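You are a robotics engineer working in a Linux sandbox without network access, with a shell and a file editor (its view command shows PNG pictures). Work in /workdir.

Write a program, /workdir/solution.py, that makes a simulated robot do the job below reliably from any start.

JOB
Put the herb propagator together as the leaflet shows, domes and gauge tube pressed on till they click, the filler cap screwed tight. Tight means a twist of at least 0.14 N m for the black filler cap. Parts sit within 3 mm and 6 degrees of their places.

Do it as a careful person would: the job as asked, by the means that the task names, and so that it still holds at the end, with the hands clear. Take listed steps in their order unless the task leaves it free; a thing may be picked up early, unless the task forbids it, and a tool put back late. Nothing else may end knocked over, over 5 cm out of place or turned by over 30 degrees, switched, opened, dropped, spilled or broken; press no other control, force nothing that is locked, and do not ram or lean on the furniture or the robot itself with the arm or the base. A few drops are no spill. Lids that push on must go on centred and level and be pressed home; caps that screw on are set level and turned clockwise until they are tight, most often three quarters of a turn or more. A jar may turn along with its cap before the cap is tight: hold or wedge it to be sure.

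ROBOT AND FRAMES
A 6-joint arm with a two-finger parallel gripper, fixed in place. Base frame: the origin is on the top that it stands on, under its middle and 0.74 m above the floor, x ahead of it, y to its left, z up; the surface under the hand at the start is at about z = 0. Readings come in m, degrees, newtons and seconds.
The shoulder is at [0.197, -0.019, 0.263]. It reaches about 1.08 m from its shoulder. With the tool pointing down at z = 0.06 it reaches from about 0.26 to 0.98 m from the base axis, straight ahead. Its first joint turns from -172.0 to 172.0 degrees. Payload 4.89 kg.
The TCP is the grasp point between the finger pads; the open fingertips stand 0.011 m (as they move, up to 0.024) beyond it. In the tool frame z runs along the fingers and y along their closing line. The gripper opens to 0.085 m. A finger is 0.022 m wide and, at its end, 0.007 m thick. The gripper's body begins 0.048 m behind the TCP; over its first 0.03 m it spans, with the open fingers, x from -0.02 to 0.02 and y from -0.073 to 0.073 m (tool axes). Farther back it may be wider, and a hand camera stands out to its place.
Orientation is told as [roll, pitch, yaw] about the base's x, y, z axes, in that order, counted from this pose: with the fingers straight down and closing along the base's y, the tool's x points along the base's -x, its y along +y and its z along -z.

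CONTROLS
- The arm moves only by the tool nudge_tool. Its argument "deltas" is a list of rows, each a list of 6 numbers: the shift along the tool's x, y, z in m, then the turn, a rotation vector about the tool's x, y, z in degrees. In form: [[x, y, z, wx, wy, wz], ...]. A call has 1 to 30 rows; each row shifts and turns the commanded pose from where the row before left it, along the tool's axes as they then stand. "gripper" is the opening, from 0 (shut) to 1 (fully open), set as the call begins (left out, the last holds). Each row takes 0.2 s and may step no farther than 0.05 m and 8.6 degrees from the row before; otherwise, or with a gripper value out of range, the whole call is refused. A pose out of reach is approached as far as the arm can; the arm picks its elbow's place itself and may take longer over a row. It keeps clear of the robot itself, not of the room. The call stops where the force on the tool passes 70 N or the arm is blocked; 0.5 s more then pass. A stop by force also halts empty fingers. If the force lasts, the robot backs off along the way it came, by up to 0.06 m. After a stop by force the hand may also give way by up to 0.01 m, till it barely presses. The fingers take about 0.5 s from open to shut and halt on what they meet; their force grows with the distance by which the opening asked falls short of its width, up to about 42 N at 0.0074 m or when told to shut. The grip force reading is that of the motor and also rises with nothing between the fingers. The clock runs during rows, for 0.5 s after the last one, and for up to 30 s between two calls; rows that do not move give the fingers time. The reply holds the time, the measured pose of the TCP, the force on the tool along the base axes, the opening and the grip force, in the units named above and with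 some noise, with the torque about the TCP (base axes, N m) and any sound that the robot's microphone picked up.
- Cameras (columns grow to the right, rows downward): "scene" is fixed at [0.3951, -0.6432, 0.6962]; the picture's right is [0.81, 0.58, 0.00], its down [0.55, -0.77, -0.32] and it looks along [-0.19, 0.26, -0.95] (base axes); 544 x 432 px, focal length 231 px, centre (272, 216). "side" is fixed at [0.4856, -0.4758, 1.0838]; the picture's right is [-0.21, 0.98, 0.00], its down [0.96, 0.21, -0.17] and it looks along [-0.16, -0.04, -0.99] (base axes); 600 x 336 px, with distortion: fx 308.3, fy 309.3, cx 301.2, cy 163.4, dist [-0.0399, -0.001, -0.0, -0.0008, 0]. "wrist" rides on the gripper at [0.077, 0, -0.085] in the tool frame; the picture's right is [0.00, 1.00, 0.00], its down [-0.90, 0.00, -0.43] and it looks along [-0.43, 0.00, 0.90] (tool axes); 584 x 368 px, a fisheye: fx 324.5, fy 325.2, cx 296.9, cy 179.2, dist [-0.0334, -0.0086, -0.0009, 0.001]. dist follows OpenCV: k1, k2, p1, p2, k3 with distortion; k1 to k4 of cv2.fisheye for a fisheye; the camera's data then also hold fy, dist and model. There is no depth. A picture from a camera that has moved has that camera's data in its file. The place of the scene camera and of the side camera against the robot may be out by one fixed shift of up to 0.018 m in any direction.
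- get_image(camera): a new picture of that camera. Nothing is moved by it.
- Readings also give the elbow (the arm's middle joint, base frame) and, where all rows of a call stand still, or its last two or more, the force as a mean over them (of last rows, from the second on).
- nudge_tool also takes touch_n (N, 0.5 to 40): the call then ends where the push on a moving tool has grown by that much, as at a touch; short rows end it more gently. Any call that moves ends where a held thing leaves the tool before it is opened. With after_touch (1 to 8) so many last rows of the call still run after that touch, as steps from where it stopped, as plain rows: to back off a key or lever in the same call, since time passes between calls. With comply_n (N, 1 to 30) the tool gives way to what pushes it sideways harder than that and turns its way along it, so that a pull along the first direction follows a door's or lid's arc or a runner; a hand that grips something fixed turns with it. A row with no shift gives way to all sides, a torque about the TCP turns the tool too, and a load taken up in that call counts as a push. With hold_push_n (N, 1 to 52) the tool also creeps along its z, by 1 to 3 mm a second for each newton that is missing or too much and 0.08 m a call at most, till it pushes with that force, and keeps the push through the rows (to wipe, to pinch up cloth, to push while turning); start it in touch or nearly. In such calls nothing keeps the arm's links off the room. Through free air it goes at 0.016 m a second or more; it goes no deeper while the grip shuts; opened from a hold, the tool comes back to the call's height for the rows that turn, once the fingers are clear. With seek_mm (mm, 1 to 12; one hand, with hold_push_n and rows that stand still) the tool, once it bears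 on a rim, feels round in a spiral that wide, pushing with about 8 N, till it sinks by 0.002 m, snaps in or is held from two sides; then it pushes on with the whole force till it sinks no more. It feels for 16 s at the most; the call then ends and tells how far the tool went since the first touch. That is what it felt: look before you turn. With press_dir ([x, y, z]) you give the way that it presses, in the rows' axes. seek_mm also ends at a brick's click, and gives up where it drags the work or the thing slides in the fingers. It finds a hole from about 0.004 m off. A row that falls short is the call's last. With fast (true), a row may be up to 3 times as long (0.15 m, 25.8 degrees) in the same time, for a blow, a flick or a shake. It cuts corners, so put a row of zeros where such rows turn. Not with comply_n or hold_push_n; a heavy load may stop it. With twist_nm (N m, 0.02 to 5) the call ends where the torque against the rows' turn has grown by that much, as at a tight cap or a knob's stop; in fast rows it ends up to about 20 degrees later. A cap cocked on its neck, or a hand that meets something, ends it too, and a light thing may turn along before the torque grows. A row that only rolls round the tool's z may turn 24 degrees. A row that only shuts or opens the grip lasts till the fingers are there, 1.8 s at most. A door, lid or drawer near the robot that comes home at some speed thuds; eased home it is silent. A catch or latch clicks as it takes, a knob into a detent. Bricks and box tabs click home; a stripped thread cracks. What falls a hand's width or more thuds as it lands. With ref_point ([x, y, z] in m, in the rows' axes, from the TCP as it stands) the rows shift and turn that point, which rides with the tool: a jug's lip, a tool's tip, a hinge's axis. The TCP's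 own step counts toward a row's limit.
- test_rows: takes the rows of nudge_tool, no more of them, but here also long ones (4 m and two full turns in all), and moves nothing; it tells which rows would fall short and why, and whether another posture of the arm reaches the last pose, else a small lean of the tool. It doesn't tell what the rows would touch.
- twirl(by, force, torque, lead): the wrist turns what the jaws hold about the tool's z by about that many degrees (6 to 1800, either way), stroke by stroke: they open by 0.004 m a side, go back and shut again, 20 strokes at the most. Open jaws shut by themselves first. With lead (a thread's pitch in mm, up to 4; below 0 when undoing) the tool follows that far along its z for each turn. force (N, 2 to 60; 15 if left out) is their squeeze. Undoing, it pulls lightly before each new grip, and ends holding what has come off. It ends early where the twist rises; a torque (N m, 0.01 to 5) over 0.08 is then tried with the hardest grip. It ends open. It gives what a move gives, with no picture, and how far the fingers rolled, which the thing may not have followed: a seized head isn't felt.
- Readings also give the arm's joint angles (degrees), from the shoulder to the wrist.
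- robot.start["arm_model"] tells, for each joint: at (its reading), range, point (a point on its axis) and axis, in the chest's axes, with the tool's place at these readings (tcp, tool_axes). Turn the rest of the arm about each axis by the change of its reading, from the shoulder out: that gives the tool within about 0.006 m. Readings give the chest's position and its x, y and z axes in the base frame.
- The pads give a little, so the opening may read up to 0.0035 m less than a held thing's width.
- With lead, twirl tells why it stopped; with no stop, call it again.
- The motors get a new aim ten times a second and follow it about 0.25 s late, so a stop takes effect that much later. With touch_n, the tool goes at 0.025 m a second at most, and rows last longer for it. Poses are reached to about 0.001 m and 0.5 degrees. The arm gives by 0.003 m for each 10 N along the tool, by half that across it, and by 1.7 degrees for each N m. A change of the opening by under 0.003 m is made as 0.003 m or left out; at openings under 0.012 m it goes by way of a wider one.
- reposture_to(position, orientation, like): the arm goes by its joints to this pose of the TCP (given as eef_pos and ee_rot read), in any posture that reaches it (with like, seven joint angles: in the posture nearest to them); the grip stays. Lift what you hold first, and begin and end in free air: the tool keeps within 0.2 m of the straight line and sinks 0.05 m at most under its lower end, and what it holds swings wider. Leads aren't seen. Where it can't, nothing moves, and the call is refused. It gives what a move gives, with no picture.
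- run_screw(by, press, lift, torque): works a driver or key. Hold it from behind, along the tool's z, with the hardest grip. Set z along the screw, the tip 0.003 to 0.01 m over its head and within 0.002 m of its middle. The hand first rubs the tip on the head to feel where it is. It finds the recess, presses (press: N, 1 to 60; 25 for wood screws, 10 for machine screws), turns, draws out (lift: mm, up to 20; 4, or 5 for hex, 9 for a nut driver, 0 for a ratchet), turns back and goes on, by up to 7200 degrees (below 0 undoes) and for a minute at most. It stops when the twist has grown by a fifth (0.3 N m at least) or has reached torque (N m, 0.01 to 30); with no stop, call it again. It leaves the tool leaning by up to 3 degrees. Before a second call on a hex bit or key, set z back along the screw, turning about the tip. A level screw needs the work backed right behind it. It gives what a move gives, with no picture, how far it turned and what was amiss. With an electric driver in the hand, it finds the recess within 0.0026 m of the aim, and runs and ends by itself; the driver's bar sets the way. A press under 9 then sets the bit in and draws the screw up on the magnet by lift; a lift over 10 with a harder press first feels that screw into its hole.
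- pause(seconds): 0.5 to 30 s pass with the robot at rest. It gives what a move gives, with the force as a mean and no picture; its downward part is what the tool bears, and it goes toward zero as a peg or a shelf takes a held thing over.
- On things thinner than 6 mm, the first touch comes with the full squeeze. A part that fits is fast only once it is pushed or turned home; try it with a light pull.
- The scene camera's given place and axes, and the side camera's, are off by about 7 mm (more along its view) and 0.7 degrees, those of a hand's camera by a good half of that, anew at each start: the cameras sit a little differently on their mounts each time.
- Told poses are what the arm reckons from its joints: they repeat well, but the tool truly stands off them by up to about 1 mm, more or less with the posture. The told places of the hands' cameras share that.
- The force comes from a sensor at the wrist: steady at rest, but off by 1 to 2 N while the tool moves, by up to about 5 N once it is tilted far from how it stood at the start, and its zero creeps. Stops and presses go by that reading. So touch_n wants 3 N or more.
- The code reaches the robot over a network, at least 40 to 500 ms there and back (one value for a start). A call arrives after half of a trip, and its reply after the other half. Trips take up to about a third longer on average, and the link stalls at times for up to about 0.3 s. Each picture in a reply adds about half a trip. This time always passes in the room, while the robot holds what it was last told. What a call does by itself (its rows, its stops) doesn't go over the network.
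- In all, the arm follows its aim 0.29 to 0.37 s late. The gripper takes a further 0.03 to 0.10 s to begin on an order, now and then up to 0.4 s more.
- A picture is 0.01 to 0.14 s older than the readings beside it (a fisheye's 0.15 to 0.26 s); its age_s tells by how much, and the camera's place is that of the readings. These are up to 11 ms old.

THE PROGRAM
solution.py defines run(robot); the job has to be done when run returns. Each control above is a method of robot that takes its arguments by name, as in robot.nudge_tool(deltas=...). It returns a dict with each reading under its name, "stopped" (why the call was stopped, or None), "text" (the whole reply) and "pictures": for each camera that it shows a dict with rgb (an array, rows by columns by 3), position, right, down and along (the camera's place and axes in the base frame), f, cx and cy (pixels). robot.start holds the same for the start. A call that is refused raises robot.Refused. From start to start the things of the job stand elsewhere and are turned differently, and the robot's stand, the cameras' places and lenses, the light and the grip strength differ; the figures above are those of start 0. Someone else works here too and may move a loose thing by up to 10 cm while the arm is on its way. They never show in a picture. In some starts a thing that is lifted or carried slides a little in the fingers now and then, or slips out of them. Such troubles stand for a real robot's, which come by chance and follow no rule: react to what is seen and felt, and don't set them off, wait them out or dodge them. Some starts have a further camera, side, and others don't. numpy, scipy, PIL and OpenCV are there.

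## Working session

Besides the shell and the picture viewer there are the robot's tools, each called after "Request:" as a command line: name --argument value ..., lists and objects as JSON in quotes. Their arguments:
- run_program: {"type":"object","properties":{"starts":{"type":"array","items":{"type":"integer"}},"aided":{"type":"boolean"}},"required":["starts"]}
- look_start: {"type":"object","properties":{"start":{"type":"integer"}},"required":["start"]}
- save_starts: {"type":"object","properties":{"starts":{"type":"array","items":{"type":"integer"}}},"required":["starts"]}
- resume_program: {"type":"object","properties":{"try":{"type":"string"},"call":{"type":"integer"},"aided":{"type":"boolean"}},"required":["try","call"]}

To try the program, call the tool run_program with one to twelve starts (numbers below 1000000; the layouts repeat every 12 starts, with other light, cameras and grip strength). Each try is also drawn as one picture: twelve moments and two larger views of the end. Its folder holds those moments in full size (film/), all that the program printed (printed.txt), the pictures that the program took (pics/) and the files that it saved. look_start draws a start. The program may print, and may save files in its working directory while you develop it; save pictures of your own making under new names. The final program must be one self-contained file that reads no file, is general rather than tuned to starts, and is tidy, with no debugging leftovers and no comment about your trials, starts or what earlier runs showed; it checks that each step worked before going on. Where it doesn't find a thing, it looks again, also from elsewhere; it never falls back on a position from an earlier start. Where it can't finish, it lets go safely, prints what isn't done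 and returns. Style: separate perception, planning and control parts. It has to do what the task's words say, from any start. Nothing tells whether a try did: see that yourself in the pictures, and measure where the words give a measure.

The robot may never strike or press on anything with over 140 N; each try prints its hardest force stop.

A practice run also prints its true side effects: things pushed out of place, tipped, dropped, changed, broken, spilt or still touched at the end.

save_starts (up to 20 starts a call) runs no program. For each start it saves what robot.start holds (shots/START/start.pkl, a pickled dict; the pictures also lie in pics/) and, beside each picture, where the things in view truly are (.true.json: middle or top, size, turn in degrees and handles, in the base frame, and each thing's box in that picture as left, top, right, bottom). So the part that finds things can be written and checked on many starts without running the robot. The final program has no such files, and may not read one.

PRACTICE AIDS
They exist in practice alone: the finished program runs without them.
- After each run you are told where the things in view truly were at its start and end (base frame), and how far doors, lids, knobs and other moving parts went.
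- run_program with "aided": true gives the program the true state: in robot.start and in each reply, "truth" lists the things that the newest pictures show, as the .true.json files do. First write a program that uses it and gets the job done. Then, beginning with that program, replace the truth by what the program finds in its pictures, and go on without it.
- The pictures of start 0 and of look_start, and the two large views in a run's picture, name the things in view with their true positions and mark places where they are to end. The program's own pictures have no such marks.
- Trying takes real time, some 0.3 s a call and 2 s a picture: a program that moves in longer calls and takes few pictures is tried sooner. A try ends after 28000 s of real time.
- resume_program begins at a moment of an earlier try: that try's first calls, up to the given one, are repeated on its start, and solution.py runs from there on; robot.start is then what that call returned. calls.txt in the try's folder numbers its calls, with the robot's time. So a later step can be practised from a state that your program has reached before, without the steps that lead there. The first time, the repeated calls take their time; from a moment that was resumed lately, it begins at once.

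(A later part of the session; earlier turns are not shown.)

```bash
cd /workdir && wc -l src/*.py && cat src/1_geometry.py src/2_models.py
```

```text
  170 src/1_geometry.py
  185 src/2_models.py
  462 src/3_perception.py
  349 src/4_planning.py
   69 src/5_control.py
  355 src/6_job.py
 1590 total
"""Assembles the herb propagator in the order of its leaflet.

The wick bar and the float go into the trough, the deck goes over them, then follow the gauge tube, the
filler cap, the three pots and their domes. Every part is found with the hand camera, measured again in
the fingers, set in by touch and checked in a picture before the next one is fetched.

Lengths are in metres and angles in degrees; a pose is a 4 x 4 matrix in the base frame.
"""
from dataclasses import dataclass, field, replace
from functools import cached_property, lru_cache
from itertools import product

import cv2
import numpy as np
from scipy.spatial.transform import Rotation

MM = 0.001


class Trouble(Exception):
    """A step did not go as planned."""


# ======================================================================================================
# Geometry
# ======================================================================================================

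def shift(x=0.0, y=0.0, z=0.0):
    pose = np.eye(4)
    pose[:3, 3] = x, y, z
    return pose


def turn(x=0.0, y=0.0, z=0.0):
    """The pose that turns by this rotation vector."""
    pose = np.eye(4)
    pose[:3, :3] = cv2.Rodrigues(np.radians([x, y, z]))[0]
    return pose


def inverse(pose):
    return np.linalg.inv(pose)


def carry(pose, points):
    return np.asarray(points) @ pose[:3, :3].T + pose[:3, 3]


def difference(start, end):
    """The shift and the rotation vector from one pose to another, in the axes of the first."""
    step = inverse(start) @ end
    return np.r_[step[:3, 3], Rotation.from_matrix(step[:3, :3]).as_rotvec(degrees=True)]


def displacement(step):
    return shift(*step[:3]) @ turn(*step[3:])


def separation(start, end):
    """The distance and the angle between two poses."""
    step = difference(start, end)
    return np.linalg.norm(step[:3]), np.linalg.norm(step[3:])


def heading(vector):
    return np.degrees(np.arctan2(vector[1], vector[0]))


def lean(pose):
    """The angle between a pose's z axis and the vertical."""
    return np.degrees(np.arccos(np.clip(pose[2, 2], -1, 1)))


def unit(vectors):
    return vectors / np.maximum(np.linalg.norm(vectors, axis=-1, keepdims=True), 1e-12)


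def segment(start, end, spacing):
    """Evenly spread points along a line, and its direction at each."""
    start, end = np.asarray(start, float), np.asarray(end, float)
    count = max(1, int(np.linalg.norm(end - start) / spacing))
    share = (np.arange(count)[:, None] + 0.5) / count
    return start + share * (end - start), np.tile(unit(end - start), (count, 1))


class Block:
    """A box between two corners, given in millimetres."""

    def __init__(self, low, high, frame=np.eye(4)):
        self.half = (np.array(high) - low) * MM / 2
        self.frame = frame @ shift(*(np.array(high) + low) * MM / 2)
        self.corners = carry(self.frame, np.array(list(product((-1, 1), repeat=3))) * self.half)
        ticks = [np.linspace(-h, h, 2 + int(h / 0.012)) for h in self.half]
        self.surface = carry(self.frame, np.array(list(product(*ticks))))

    def distance(self, points):
        excess = np.abs((points - self.frame[:3, 3]) @ self.frame[:3, :3]) - self.half
        return np.linalg.norm(np.maximum(excess, 0), axis=-1) + np.minimum(excess.max(-1), 0)

    def outline(self, eye):
        """The edges of the top face, and those against the background unless the top faces the eye."""
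        eye = carry(inverse(self.frame), eye)
        for along, first, second in ((0, 1, 2), (1, 0, 2), (2, 0, 1)):
            for one, two in product((-1, 1), repeat=2):
                seen = one * eye[first] > self.half[first], two * eye[second] > self.half[second]
                if eye[2] > self.half[2]:
                    wanted = second == 2 and two == 1
                else:
                    wanted = seen[0] != seen[1]
                if wanted:
                    middle, reach = np.zeros(3), np.zeros(3)
                    middle[[first, second]] = one * self.half[first], two * self.half[second]
                    reach[along] = 0.85 * self.half[along]
                    spacing = min(0.007, reach[along] / 5)
                    yield segment(*carry(self.frame, [middle - reach, middle + reach]), spacing)


class Lathe:
    """A solid turned about a vertical axis at x, from a counter-clockwise section (r, z) in millimetres."""

    def __init__(self, section, x=0.0):
        self.section = np.array(section) * MM
        self.centre = np.array([x * MM, 0, 0])
        self.sides = np.roll(self.section, -1, 0) - self.section
        self.normals = unit(self.sides[:, ::-1] * (1, -1))
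        self.corners = np.concatenate([self.circle(r, z, 16)[0] for r, z in self.section if r])
        self.surface = np.concatenate([self.circle(r, z, 8)[0] for r, z in self.section if r])

    def circle(self, radius, height, count):
        angles = np.arange(count) * 2 * np.pi / count
        outward = np.stack([np.cos(angles), np.sin(angles), np.zeros(count)], 1)
        return self.centre + outward * radius + (0, 0, height), outward

    def distance(self, points):
        flat = np.stack([np.hypot(points[..., 0] - self.centre[0], points[..., 1]), points[..., 2]], -1)
        offset = flat[..., None, :] - self.section
        share = np.clip((offset * self.sides).sum(-1) / (self.sides ** 2).sum(-1), 0, 1)
        gaps = np.linalg.norm(offset - share[..., None] * self.sides, axis=-1)
        on_axis = (self.section[:, 0] == 0) & (self.sides[:, 0] == 0)
        spans = (offset[..., 1] >= 0) != (offset[..., 1] >= self.sides[:, 1])
        crossed = spans & ((offset * self.normals).sum(-1) * self.normals[:, 0] < 0)
        return gaps[..., ~on_axis].min(-1) * np.where(crossed.sum(-1) % 2, -1, 1)

    def outline(self, eye):
        """The arcs and lines along which the surface turns away from the eye."""
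        for index, (radius, height) in enumerate(self.section):
            if radius:
                points, outward = self.circle(radius, height, int(np.clip(radius / 0.0006, 16, 44)))
                sight = unit(eye - points)
                flat = np.stack([(sight * outward).sum(1), sight[:, 2]], 1)
                before, after = flat @ self.normals[index - 1], flat @ self.normals[index]
                wanted = (before * after < 0) & (np.minimum(abs(before), abs(after)) > 0.03)
                yield points[wanted], np.cross((0, 0, 1), outward[wanted])
            (across, up), (out, rise) = self.normals[index], self.sides[index]
            sight = eye - self.centre
            if radius and across > 0.1 and abs(rise) > 4 * MM:
                cosine = (radius - up / across * (sight[2] - height)) / np.hypot(*sight[:2])
                for sign in (-1, 1) if abs(cosine) < 0.92 else ():
                    angle = np.arctan2(sight[1], sight[0]) + sign * np.arccos(cosine)
                    way = np.array([np.cos(angle), np.sin(angle), 0])
                    foot = self.centre + radius * way + (0, 0, height)
                    yield segment(foot, foot + out * way + (0, 0, rise), 3.5 * MM)


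def disc(radius, low, high, x=0.0):
    return Lathe([(0, low), (radius, low), (radius, high), (0, high)], x)


def ring(inner, outer, low, high, x=0.0):
    return Lathe([(inner, low), (outer, low), (outer, high), (inner, high)], x)


# ======================================================================================================
# Models of the kit and of the robot
# ======================================================================================================

WOOD, PALE, DARK, GREEN, BLUE, YELLOW, ORANGE, RED, HIDDEN = range(9)
TOOL_DOWN = turn(y=180)


@dataclass(eq=False)
class Shape:
    """What is known of one kind of thing, in its own frame: z up, the origin under its middle."""
    solids: list                                    # what the hand can meet and the eye cannot see through
    paint: list = ()                                # (convex solid, its colours), the key colour first
    edges: list = ()                                # solids whose outline shows sharply
    bands: list = ()                                # (radius, height) of dark lines round the axis
    spin: int = 1                                   # in how many ways it looks alike about z; 0 if round
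    rests: list = field(default_factory=list)       # other turns in which it can lie still

    @cached_property
    def corners(self):
        return np.concatenate([solid.corners for solid in self.solids])

    @cached_property
    def middle(self):
        return (self.corners.min(0) + self.corners.max(0)) / 2

    @cached_property
    def radius(self):
        return np.linalg.norm(self.corners - self.middle, axis=1).max()

    @cached_property
    def surface(self):
        return np.concatenate([solid.surface for solid in self.solids])

    @cached_property
    def likenesses(self):
        """The turns about z that leave it unchanged."""
        count = self.spin or 24
        return [turn(z=360 * index / count) for index in range(count)]

    def resting(self, attitude, x, y, floor=0.0):
        """Its pose when it lies in this attitude with its middle over (x, y)."""
        middle = carry(attitude, self.middle)
        return shift(x - middle[0], y - middle[1], floor - carry(attitude, self.corners)[:, 2].min()) @ attitude


@dataclass(eq=False)
class Thing:
    name: str
    shape: Shape
    pose: np.ndarray = None

    @property
    def middle(self):
        return carry(self.pose, self.shape.middle)

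    def distance(self, points, within=0.06):
        """The signed distance of points from it; only a lower bound where they are further than within."""
        gaps = np.linalg.norm(points - self.middle, axis=-1) - self.shape.radius
        near = gaps < within
        if near.any():
            local = carry(inverse(self.pose), points[near])
            gaps[near] = np.min([solid.distance(local) for solid in self.shape.solids], 0)
        return gaps


RING_PLACES = {ORANGE: -100.5, YELLOW: -28.5, BLUE: 43.5}
COLLAR_PLACE, NECK_PLACE = 106.5, -140.0


def trough_shape():
    body, neck = Block((-175, -52.5, 0), (175, 52.5, 56.6)), ring(10.8, 14, 56.6, 70.2, NECK_PLACE)
    walls = [Block((-175, -52.5, 0), (175, 52.5, 5)), Block((-175, -52.5, 0), (-110, 52.5, 56.6)),
             Block((166, -52.5, 0), (175, 52.5, 56.6)), Block((159, -52.5, 0), (175, 52.5, 46)),
             Block((-175, 43, 0), (175, 52.5, 56.6)), Block((-175, 36.5, 0), (175, 52.5, 46)),
             Block((-175, -52.5, 0), (175, -43, 56.6)), Block((-175, -52.5, 0), (175, -36.5, 46))]
    return Shape(walls + [neck], [(body, (GREEN,)), (neck, ())], [body, neck])


def deck_shape():
    plate, collar = Block((-137, -42.5, 0), (137, 42.5, 5.6)), ring(6, 8.8, 5.6, 16, COLLAR_PLACE)
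    rings = {colour: ring(24.1, 27.6, 5.6, 19, x) for colour, x in RING_PLACES.items()}
    paint = [(plate, (PALE,))] + [(solid, (colour,)) for colour, solid in rings.items()]
    paint += [(disc(23, 19, 19.1, x), ()) for x in RING_PLACES.values()]
    return Shape([plate, collar, *rings.values()], paint, [plate, *rings.values()])


def wick_shape():
    bar = Block((-95, -17, 0), (95, 17, 18.5))
    felt = Block((-94.5, -16.7, 18), (94.5, 16.7, 18.5))
    return Shape([bar], [(felt, (PALE,)), (bar, (DARK,))], [felt], spin=2)


def float_shape():
    body, stem = disc(14.8, 0, 15), disc(3, 15, 67.5)
    return Shape([body, stem], [(body, (RED,)), (stem, (RED, ORANGE))], [body, stem], spin=0, rests=[turn(y=103)])


def tube_shape():
    body = Lathe([(0, 0), (12.3, 0), (12.3, 45), (8.5, 50), (0, 50)])
    return Shape([body], [(body, (PALE, DARK))], [body], [(12.4, 22.5), (12.4, 42.5)], spin=0, rests=[turn(y=90)])


def cap_shape():
    body = disc(17.8, 0, 16)
    return Shape([body], [(body, (DARK,))], [body], spin=0, rests=[turn(y=90)])


def pot_shape(colour):
    cone = Lathe([(0, 0), (17.5, 0), (23.7, 40.4), (0, 40.4)])
    band, soil = ring(25.4, 28, 40.4, 52.4), disc(25.4, 40.4, 45)
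    paint = [(cone, (colour,)), (band, (colour,)), (disc(23, 52.4, 52.5), (DARK, PALE, GREEN))]
    return Shape([cone, band, soil, disc(13, 45, 66)], paint, [cone, band], spin=0, rests=[turn(y=75.4)])


def dome_shape():
    body = Lathe([(0, 0), (25, 0), (27.5, 5), (26, 32), (22, 44), (12, 50), (0, 51)])
    knob = disc(7, 51, 62)
    return Shape([body, knob], [(body, (PALE,)), (knob, (GREEN,))], [body, knob], spin=0, rests=[turn(y=93)])


def leaflet_shape():
    """The easel, with its origin under the middle of the sheet's foot and x toward the reader."""
    sheet = Block((-305, -210, -3), (0, 210, 0), turn(y=60))
    back = [Block((-195, -210, 0), (-75, 210, 130)), Block((-195, -210, 0), (-130, 210, 230))]
    return Shape([sheet] + back, [(sheet, ())], [sheet])


def leaflet_marks():
    """Points on and round the sheet's lower end, with the materials that show there."""
    def on_sheet(places):
        return carry(turn(y=60), [(-up * MM, along * MM, 0) for up, along in places])

    width = range(-200, 201, 20)
    return [(on_sheet(product((10,), width)), (PALE,)),
            (on_sheet(product((30, 60, 90, 120), width)), (PALE, GREEN, DARK)),
            (on_sheet([(65, -160), (55, -130), (35, -75), (25, -45), *product((30, 47, 64), (14, 36))]), (GREEN,)),
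            (np.array([(0.01, along * MM, 0) for along in width]), (WOOD,)),
            (on_sheet(product((5, 15, 25, 35), (-222, 222))), (WOOD,))]


def stand_shape():
    plate, pedestal = Block((-128, -218, 68), (153, 133, 102)), disc(115, 0, 70)
    column = Lathe([(0, 100), (80, 100), (65, 160), (65, 340), (0, 340)], 60)
    return Shape([plate, pedestal, column])


TROUGH, DECK, WICK, FLOAT = trough_shape(), deck_shape(), wick_shape(), float_shape()
TUBE, CAP, DOME, LEAFLET = tube_shape(), cap_shape(), dome_shape(), leaflet_shape()
POTS = {colour: pot_shape(colour) for colour in RING_PLACES}
WALL = Shape([Block((-260, -1000, 0), (-210, 1000, 1000))])         # in the easel's frame, which backs onto it
STAND = [Thing("stand", stand_shape(), np.eye(4)), Thing("pole", Shape([disc(26, 100, 1000)]), shift(-0.08, -0.167))]

FULL_OPENING = 0.085
CAMERA_IN_TOOL = shift(0.077, 0, -0.085) @ turn(y=-25.5) @ turn(z=90)


def fingertip(opening):
    """How far the fingertips stand beyond the TCP."""
    return np.sqrt(0.0575 ** 2 - (opening / 2 - 0.0057) ** 2) - 0.033


@lru_cache(maxsize=None)
def hand_balls(opening):
    """Balls (x, y, z, radius) that fill the gripper, in the tool frame."""
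    half, tip = opening / 2, fingertip(opening)
    swing = np.arcsin(0.037 / 0.0575) - np.arcsin((half - 0.0057) / 0.0575) - np.radians(11)
    knuckle, heel = (half + 0.0075, tip - 0.0445), (half + 0.0255, tip - 0.051)
    driver = (0.0306 + 0.032 * np.cos(swing), -0.0835 + 0.032 * np.sin(swing))
    links = [((half + 0.004, tip - 0.004), (half + 0.004, tip - 0.034), 0.007, 0.004),
             ((half + 0.001, tip - 0.001), (half + 0.007, tip - 0.001), 0.010, 0.001),
             ((half + 0.008, tip - 0.014), (half + 0.010, tip - 0.036), 0.006, 0.005),
             (knuckle, heel, 0.007, 0.007), (heel, driver, 0.007, 0.008), (knuckle, (0.0132, -0.0775), 0.013, 0.007)]
    balls = []
    for start, end, breadth, radius in links:
        for y, z in np.linspace(start, end, 2 + int(np.hypot(*np.subtract(end, start)) / 0.009)):
            balls += [(x, side * y, z, radius) for x in (-breadth, 0, breadth) for side in (-1, 1)]
    return np.array(balls)


WRIST_BALLS = np.array([(0, 0, -0.103, 0.042), (0, 0, -0.14, 0.045), (0, 0, -0.185, 0.048),
                        (0.085, 0, -0.092, 0.024), (0.055, 0, -0.105, 0.015)]
                       + [(-0.04, y, z, 0.02) for y in (-0.01, 0.01) for z in (-0.072, -0.105)])
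```

```bash
cd /workdir && cat src/4_planning.py
```

```text
# ======================================================================================================
# Planning
# ======================================================================================================

FIRST_JOINT = np.array([0.06, 0, 0.263])
UPPER_ARM, FOREARM, SIDE_STEP, WRIST_LINK, HAND_LENGTH = 0.425, 0.392, 0.134, 0.1, 0.242
JOINT_RANGE = np.array([(-166, -90, 16, -60, -165, -171), (166, 105, 159, 265, 165, 171)])
FOREARM_RADII = (0.062, 0.064, 0.064, 0.058, 0.05, 0.046, 0.05, 0.06, 0.069, 0.071, 0.064)
LINK_BALLS = [np.array([(0, 0.145, z, 0.07) for z in np.linspace(0, UPPER_ARM, 9)]),
              np.array([(0, 0.007, z, radius) for z, radius in zip(np.linspace(0, FOREARM, 11), FOREARM_RADII)]
                       + [(0, 0.05, 0, 0.062), (0, -0.02, FOREARM, 0.046)]),
              np.array([(0, -0.06, 0, 0.052)] + [(0, 0, z, 0.052) for z in (-0.02, 0.02, 0.06, 0.105)])]
ROW_LENGTH, ROW_ANGLE = 0.045, 8.0
APPROACH = 0.08                     # how far the hand stands back from a part to look at it
TRAVEL_HEIGHT = 0.085               # hand and load pass over anything that stands loose on the top


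def link_frames(joints):
    """The poses of the upper arm, the forearm, the wrist and the tool."""
    base, shoulder, elbow, pitch, sway, roll = joints
    upper = shift(*FIRST_JOINT) @ turn(z=base) @ turn(y=shoulder)
    fore = upper @ shift(z=UPPER_ARM) @ turn(y=elbow)
    wrist = fore @ shift(y=SIDE_STEP, z=FOREARM) @ turn(y=90 - pitch)
    tool = wrist @ shift(z=WRIST_LINK) @ turn(y=90) @ turn(x=sway - 90) @ turn(z=roll) @ shift(z=HAND_LENGTH)
    return upper, fore, wrist, tool


def solve_joints(tool):
    """The joint angles, with the elbow up, that bring the tool to a pose; None if there are none."""
    wrist = carry(tool, (0, 0, -HAND_LENGTH)) - FIRST_JOINT
    if np.hypot(*wrist[:2]) < SIDE_STEP + 0.02:
        return None
    base = heading(wrist) - np.degrees(np.arcsin(SIDE_STEP / np.hypot(*wrist[:2])))
    across, _, fingers = (turn(z=-base) @ tool)[:3, :3].T
    link = unit(np.array([-fingers[2], 0, fingers[0]]))
    out, _, up = carry(turn(z=-base), wrist) - WRIST_LINK * link
    cosine = (out ** 2 + up ** 2 - UPPER_ARM ** 2 - FOREARM ** 2) / (2 * UPPER_ARM * FOREARM)
    if abs(cosine) > 1:
        return None
    elbow = np.degrees(np.arccos(cosine))
    shoulder = heading((up, out)) - heading((UPPER_ARM + FOREARM * cosine, FOREARM * np.sqrt(1 - cosine ** 2)))
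    pitch = shoulder + elbow + heading(link[::2])
    roll = heading((-across @ link, across @ np.cross(link, fingers)))
    joints = np.array([(base + 180) % 360 - 180, shoulder, elbow, pitch, np.degrees(np.arccos(fingers[1])), roll])
    return joints if (joints >= JOINT_RANGE[0]).all() and (joints <= JOINT_RANGE[1]).all() else None


def placed(pose, balls):
    return np.column_stack([carry(pose, balls[:, :3]), balls[:, 3]])


def least_gap(balls, obstacles):
    return min((thing.distance(balls[:, :3], 0.09) - balls[:, 3]).min() for thing in obstacles)


def robot_gap(tools, opening, obstacles):
    """The least room round the hand and the arm over these poses of the tool; below 0 if one is out of reach."""
    hand, arm, own = [], [], 1.0
    for tool in tools:
        joints = solve_joints(tool)
        if joints is None:
            return -1.0
        upper, fore, wrist = (placed(frame, balls) for frame, balls in zip(link_frames(joints), LINK_BALLS))
        body = placed(tool, WRIST_BALLS)
        own = min(own, (np.linalg.norm(body[:, None, :3] - upper[:, :3], axis=2) - body[:, 3:] - upper[:, 3]).min())
        hand += [placed(tool, hand_balls(round(opening, 3))), body]
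        arm += [upper[3:], fore, wrist]
    balls = np.concatenate(hand + arm)
    return min(own, least_gap(balls, obstacles), (balls[:, 2] - balls[:, 3]).min())


@dataclass
class Load:
    """A thing in the fingers."""
    thing: Thing
    in_tool: np.ndarray
    width: float

    @property
    def grip(self):
        return Grip(inverse(self.in_tool), self.width, 0.0)

    def gap(self, tools, obstacles):
        points = np.concatenate([carry(tool @ self.in_tool, self.thing.shape.surface) for tool in tools])
        return least_gap(np.column_stack([points, np.zeros(len(points))]), obstacles)


def straight_line(start, end, length=ROW_LENGTH, angle=ROW_ANGLE):
    """Poses, a row apart, from one pose (left out) to another."""
    step, (distance, swing) = difference(start, end), separation(start, end)
    count = 1 + int(max(distance / length, swing / angle))
    return [start @ displacement(step * index / count) for index in range(1, count + 1)]


def joint_line(start, end):
    """Poses, a row apart, along which all joints turn evenly; None if an end is out of reach."""
    first, last = solve_joints(start), solve_joints(end)
    if first is None or last is None:
        return None
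    poses, share = [start], 0.0
    while share < 1:
        step = 1 - share
        while True:
            pose = link_frames(first + (share + step) * (last - first))[-1]
            excess = max(np.divide(separation(poses[-1], pose), (ROW_LENGTH, ROW_ANGLE)))
            if excess <= 1 and step * abs(last - first).max() < 12:
                break
            step /= max(1.03 * excess, 1.1)
        poses.append(pose)
        share += step + 1e-9
    return poses[1:]


def plan_route(start, end, opening, obstacles, load=None):
    """The lowest way between two poses that keeps well clear of everything: legs of poses, or None."""
    def gap(poses):
        return min(robot_gap(poses, opening, obstacles), load.gap(poses, obstacles) if load else 1.0)

    def raised(pose, height, pull):
        lowest = carry(pose, hand_balls(round(opening, 3))[:, :3])[:, 2].min()
        if load:
            lowest = min(lowest, carry(pose @ load.in_tool, load.thing.shape.corners)[:, 2].min())
        outward = pose[:2, 3] - FIRST_JOINT[:2]
        return shift(*pull * (0.55 * unit(outward) - outward), max(0.0, height - lowest)) @ pose

    near_ends = min(0.012, 0.7 * gap([start]), 0.7 * gap([end]))
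    heights = TRAVEL_HEIGHT + np.array([0, 0.025, 0.05, 0.08, 0.12, 0.17, 0.25, 0.33])
    for backed, height, pull in product((start, shift(z=0.01) @ standing_back(start)), heights, (0, 0.25, 0.6)):
        first, last = raised(backed, height, pull), raised(end, height, pull)
        middle = joint_line(first, last)
        if middle is None or gap([first, last]) < 0.012:
            continue
        legs = [straight_line(start, backed, 0.02), straight_line(backed, first, 0.03), middle,
                straight_line(last, end, 0.03)]
        if gap(legs[0] + legs[1] + legs[3]) >= near_ends and gap(middle) >= 0.012:
            return legs[backed is start:]
    return None


def standing_back(tool):
    return tool @ shift(z=-APPROACH)


@dataclass(eq=False)
class Grip:
    pose: np.ndarray                # of the tool, in the part's frame
    width: float
    cost: float                     # how much less sure it is than the best one


def both_ways(*tilts):
    return sorted({sign * tilt for tilt in tilts for sign in (1, -1)}, key=abs)


def grips(frame, width, depth, tilts, cost=0.0):
    """Grips that close along a frame's y, lean about it and reach a depth past its origin (millimetres)."""
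    reach = shift(z=depth * MM - fingertip(width * MM))
    return [Grip(frame @ TOOL_DOWN @ turn(y=tilt) @ reach, width * MM, cost) for tilt in tilts]


def grips_down_to(floor, width, tilts, cost=0.0):
    """Grips on an upright round part that keep the pads' lowest corner at a height and near its axis."""
    def corner(tilt):
        side = 1 if tilt >= 0 else -1
        return shift(side * (PAD - 19 * abs(tilt) / 90) * MM, 0, floor * MM), shift(side * PAD * MM)

    return [Grip(low @ TOOL_DOWN @ turn(y=tilt) @ middle @ shift(z=-fingertip(width * MM)), width * MM, cost)
            for tilt in tilts for low, middle in [corner(tilt)]]


def grips_across(height, width, past, tilts, cost=0.0):
    """Grips on a round part that may be lying: the pads' leading corner goes only so far past its axis."""
    return [grip for tilt, angle in zip(tilts, np.radians(np.abs(tilts)))
            for grip in grips(shift(z=height * MM), width, (past - PAD * abs(np.cos(angle))) / np.sin(angle), [tilt], cost)]


PAD = 11                            # half a finger's breadth, in millimetres
LEANS, ACROSS = both_ways(0, 10, 20, 30, 45, 60), both_ways(45, 60, 75, 90, 105, 120, 135)
GRIPS = {
    WICK: [grip for x, depth in product((0, 30, -30, 60, -60), (8, 5))
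           for grip in grips(shift(x * MM, 0, 18.5 * MM), 34, depth, LEANS[:9], abs(x) / 60 + (8 - depth) / 3)],
    FLOAT: grips_down_to(47, 6, LEANS + both_ways(75)) + grips_across(24, 6, 6, ACROSS[:8], 3),
    DECK: [grip for side in (90, -90) for grip in grips(shift(7.5 * MM, 0, 19 * MM) @ turn(z=side), 29, 12, [0])],
    TUBE: grips_down_to(34, 24.6, LEANS[:5]) + grips_across(29, 24.6, 8, both_ways(30) + ACROSS)
    + grips_across(27, 24.6, 5, ACROSS, 3) + grips(shift(z=24 * MM) @ turn(x=90), 50, 3, [0], 2),
    CAP: grips_down_to(5, 35.6, LEANS) + grips(shift(z=8 * MM) @ turn(x=90), 16, 6, [0], 3),
    DOME: grips_down_to(52.5, 14, LEANS[:9]) + grips_down_to(14, 53, both_ways(45, 60, 70, 78), 4)
    + grips_across(20, 53, 10, ACROSS[:8], 4),
    **{shape: grips_down_to(42.5, 56, LEANS + both_ways(75)) + grips_across(44, 56, 10, ACROSS[2:], 3)
       for shape in POTS.values()},
}
REACHING_ROOM, RELEASE_ROOM = 0.018, 0.007          # how much wider than the part the fingers open


@dataclass
class Site:
    """A pose at which a part is to be taken or left, and what limits the hand there."""
    part: Thing
    pose: np.ndarray
    obstacles: list
    leaving: bool = False           # then the part comes down from above, and the fingers open only a little
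    steepest: float = 80
    shunned: list = ()              # poses of the tool that have gone wrong

    def gap(self, tool, width):
        """The least room round the robot as it comes and goes."""
        opening = min(width + (RELEASE_ROOM if self.leaving else REACHING_ROOM), FULL_OPENING)
        above = [shift(z=height) @ tool for height in (0, 0.03, 0.07)]
        least = 1.0
        for tools, breadth in (([tool], opening), ([tool @ shift(z=-0.025), standing_back(tool)], opening),
                               (above if self.leaving else [tool], width)):
            least = least if least < 0 else min(least, robot_gap(tools, breadth, self.obstacles))
        return least

    def candidates(self, grip):
        """The poses (cost, tool) in reach that hold the part in a grip, the cheapest first."""
        rated = []
        for likeness in self.part.shape.likenesses:
            tool = self.pose @ likeness @ grip.pose
            slant = lean(tool @ TOOL_DOWN)
            joints = solve_joints(tool) if slant <= self.steepest else None
            if joints is not None:
                failures = sum((np.array(separation(tool, other)) < (0.015, 25)).all() for other in self.shunned)
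                rated.append((grip.cost + (slant / 25) ** 2 + slant / 50 + (joints[5] / 200) ** 2 + 10 * failures, tool))
        return sorted(rated, key=lambda hold: hold[0])

    def hold(self, grip, budget=np.inf):
        """The cheapest (cost, tool) that holds the part in a grip and touches nothing; or None."""
        best = None
        for cost, tool in self.candidates(grip):
            if cost >= budget:
                break
            gap = self.gap(tool, grip.width)
            cost += 0.006 / np.clip(gap, 1e-6, 0.02) - 0.3
            if gap > 0.001 and cost < budget:
                best, budget = (cost, tool), cost
        return best


def plan_transfer(start, goal):
    """The grip, and the tool's pose at the start, that best take a part from one site to another; or None."""
    def least_cost(site, grip):
        return min((cost for cost, _ in site.candidates(grip)), default=np.inf)

    bounds = [(least_cost(start, grip), least_cost(goal, grip), grip) for grip in GRIPS[start.part.shape]]
    best, budget = None, np.inf
    for first, last, grip in sorted(bounds, key=lambda bound: bound[0] + bound[1]):
        pick = first + last < budget and start.hold(grip, budget - last)
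        place = pick and goal.hold(grip, budget - pick[0])
        if place:
            best, budget = (grip, pick[1]), pick[0] + place[0]
    return best


def resting_places(shape, spots):
    """Poses in which a shape can be put down on some free spots of the top."""
    attitudes = [np.eye(4)] + shape.rests
    for spot, attitude in product(spots, attitudes):
        is_round = shape.spin == 0 and lean(attitude) < 1
        for angle in (0,) if is_round else range(0, 360, 45):
            yield shape.resting(turn(z=angle) @ attitude, *spot)


def plan_stopover(start, goal, spots):
    """A site on the top where a part can be left, and taken again in a grip that suits its goal; or None."""
    firsts, lasts = ([grip for grip in GRIPS[start.part.shape] if site.hold(grip)] for site in (start, goal))
    for pose in resting_places(start.part.shape, spots) if firsts and lasts else ():
        stopover = replace(start, pose=pose, leaving=True)
        if any(replace(start, pose=pose).hold(grip, 8) for grip in lasts) and any(map(stopover.hold, firsts)):
            return stopover
    return None


def free_spots(views, near, radius, obstacles):
    """Places on the bare top, in easy reach and clear of everything by a radius, the nearest first."""
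    grid = np.array(list(product(np.arange(-0.8, 0.8, 0.04), repeat=2)))
    grid = grid[abs(np.linalg.norm(grid, axis=1) - 0.58) < 0.2] + FIRST_JOINT[:2]
    points = np.column_stack([grid, np.full(len(grid), 0.01)])
    clear = np.min([thing.distance(points, radius) for thing in obstacles], 0) > radius
    spots = [point[:2] for point in points[clear] if bareness(views, point[:2], radius) > 0.95]
    return sorted(spots, key=lambda spot: np.linalg.norm(spot - near[:2]))


def viewpoints(target, height, start, obstacles):
    """Poses of the tool from which the hand camera looks down on a point from a height, the handiest first."""
    rated, now = [], solve_joints(start)
    for side, slope, roll in product(range(0, 360, 30), (25.5, 5, 40, 55), (0, 45, -45, 90, -90)):
        camera = (shift(*target) @ turn(z=side) @ TOOL_DOWN @ turn(y=-slope) @ turn(z=90 + roll)
                  @ shift(z=-height / np.cos(np.radians(slope))))
        tool = camera @ inverse(CAMERA_IN_TOOL)
        joints = solve_joints(tool)
        if joints is not None:
            way = 0 if now is None else abs(joints - now).max()
            rated.append((lean(tool @ TOOL_DOWN) / 12 + (slope / 35) ** 2 + way / 120 + (joints[5] / 170) ** 2, tool))
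    for _, tool in sorted(rated, key=lambda option: option[0]):
        if robot_gap([tool], FULL_OPENING, obstacles) > 0.015:
            if in_sight(np.array([target]), carry(tool, CAMERA_IN_TOOL[:3, 3]), obstacles)[0]:
                yield tool


def lookouts(place, height, start):
    """Four poses over a place, or as near it as is handy, that look to all sides."""
    outward = place[:2] - FIRST_JOINT[:2]
    over = shift(*FIRST_JOINT[:2] + unit(outward) * np.clip(np.linalg.norm(outward), 0.42, 0.7), height)
    ahead = solve_joints(over @ turn(z=heading(outward)) @ TOOL_DOWN)
    if ahead is None:
        return []
    poses = [over @ turn(z=ahead[0] - roll) @ TOOL_DOWN for roll in (-135, -45, 45, 135)]
    return sorted([poses, poses[::-1]], key=lambda order: abs(solve_joints(order[0]) - solve_joints(start))[5])[0]


def nearest_likeness(shape, goal, pose):
    """Of all poses in which the shape looks as it does at the goal, the one nearest to a pose."""
    relative = inverse(goal) @ pose
    angle = heading((relative[0, 0] + relative[1, 1], relative[1, 0] - relative[0, 1]))
    if shape.spin:
        angle = round(angle * shape.spin / 360) * 360 / shape.spin
    return goal @ turn(z=angle)


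@dataclass
class Step:
    """One step of the leaflet. Heights count from the seat."""
    part: Thing
    base: Thing                     # what the part goes onto
    seat: tuple                     # its place there, in millimetres
    clear: float                    # at this height it is above all that it might meet
    near: float                     # and at this one just above what guides it
    fastening: str = None

    @property
    def goal(self):
        return self.base.pose @ shift(*np.array(self.seat) * MM)


def leaflet_steps(trough):
    deck = Thing("pot deck", DECK)
    names = {ORANGE: "orange", YELLOW: "yellow", BLUE: "blue"}
    pots = {colour: Thing(f"{name} pot", POTS[colour]) for colour, name in names.items()}
    return [Step(Thing("wick bar", WICK), trough, (0, 0, 5.8), 0.07, 0.01),
            Step(Thing("float", FLOAT), trough, (135, 0, 6), 0.07, 0.01),
            Step(deck, trough, (28.5, 0, 46.3), 0.06, 0.033),
            Step(Thing("gauge tube", TUBE), deck, (COLLAR_PLACE, 0, 5.2), 0.045, 0.017, "click"),
            Step(Thing("filler cap", CAP), trough, (NECK_PLACE, 0, 61.3), 0.045, 0.016, "screw"),
            *(Step(pot, deck, (RING_PLACES[colour], 0, -21.4), 0.065, 0.025) for colour, pot in pots.items()),
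            *(Step(Thing(f"dome of the {pot.name}", DOME), pot, (0, 0, 47), 0.045, 0.013, "click")
              for pot in pots.values())]
```

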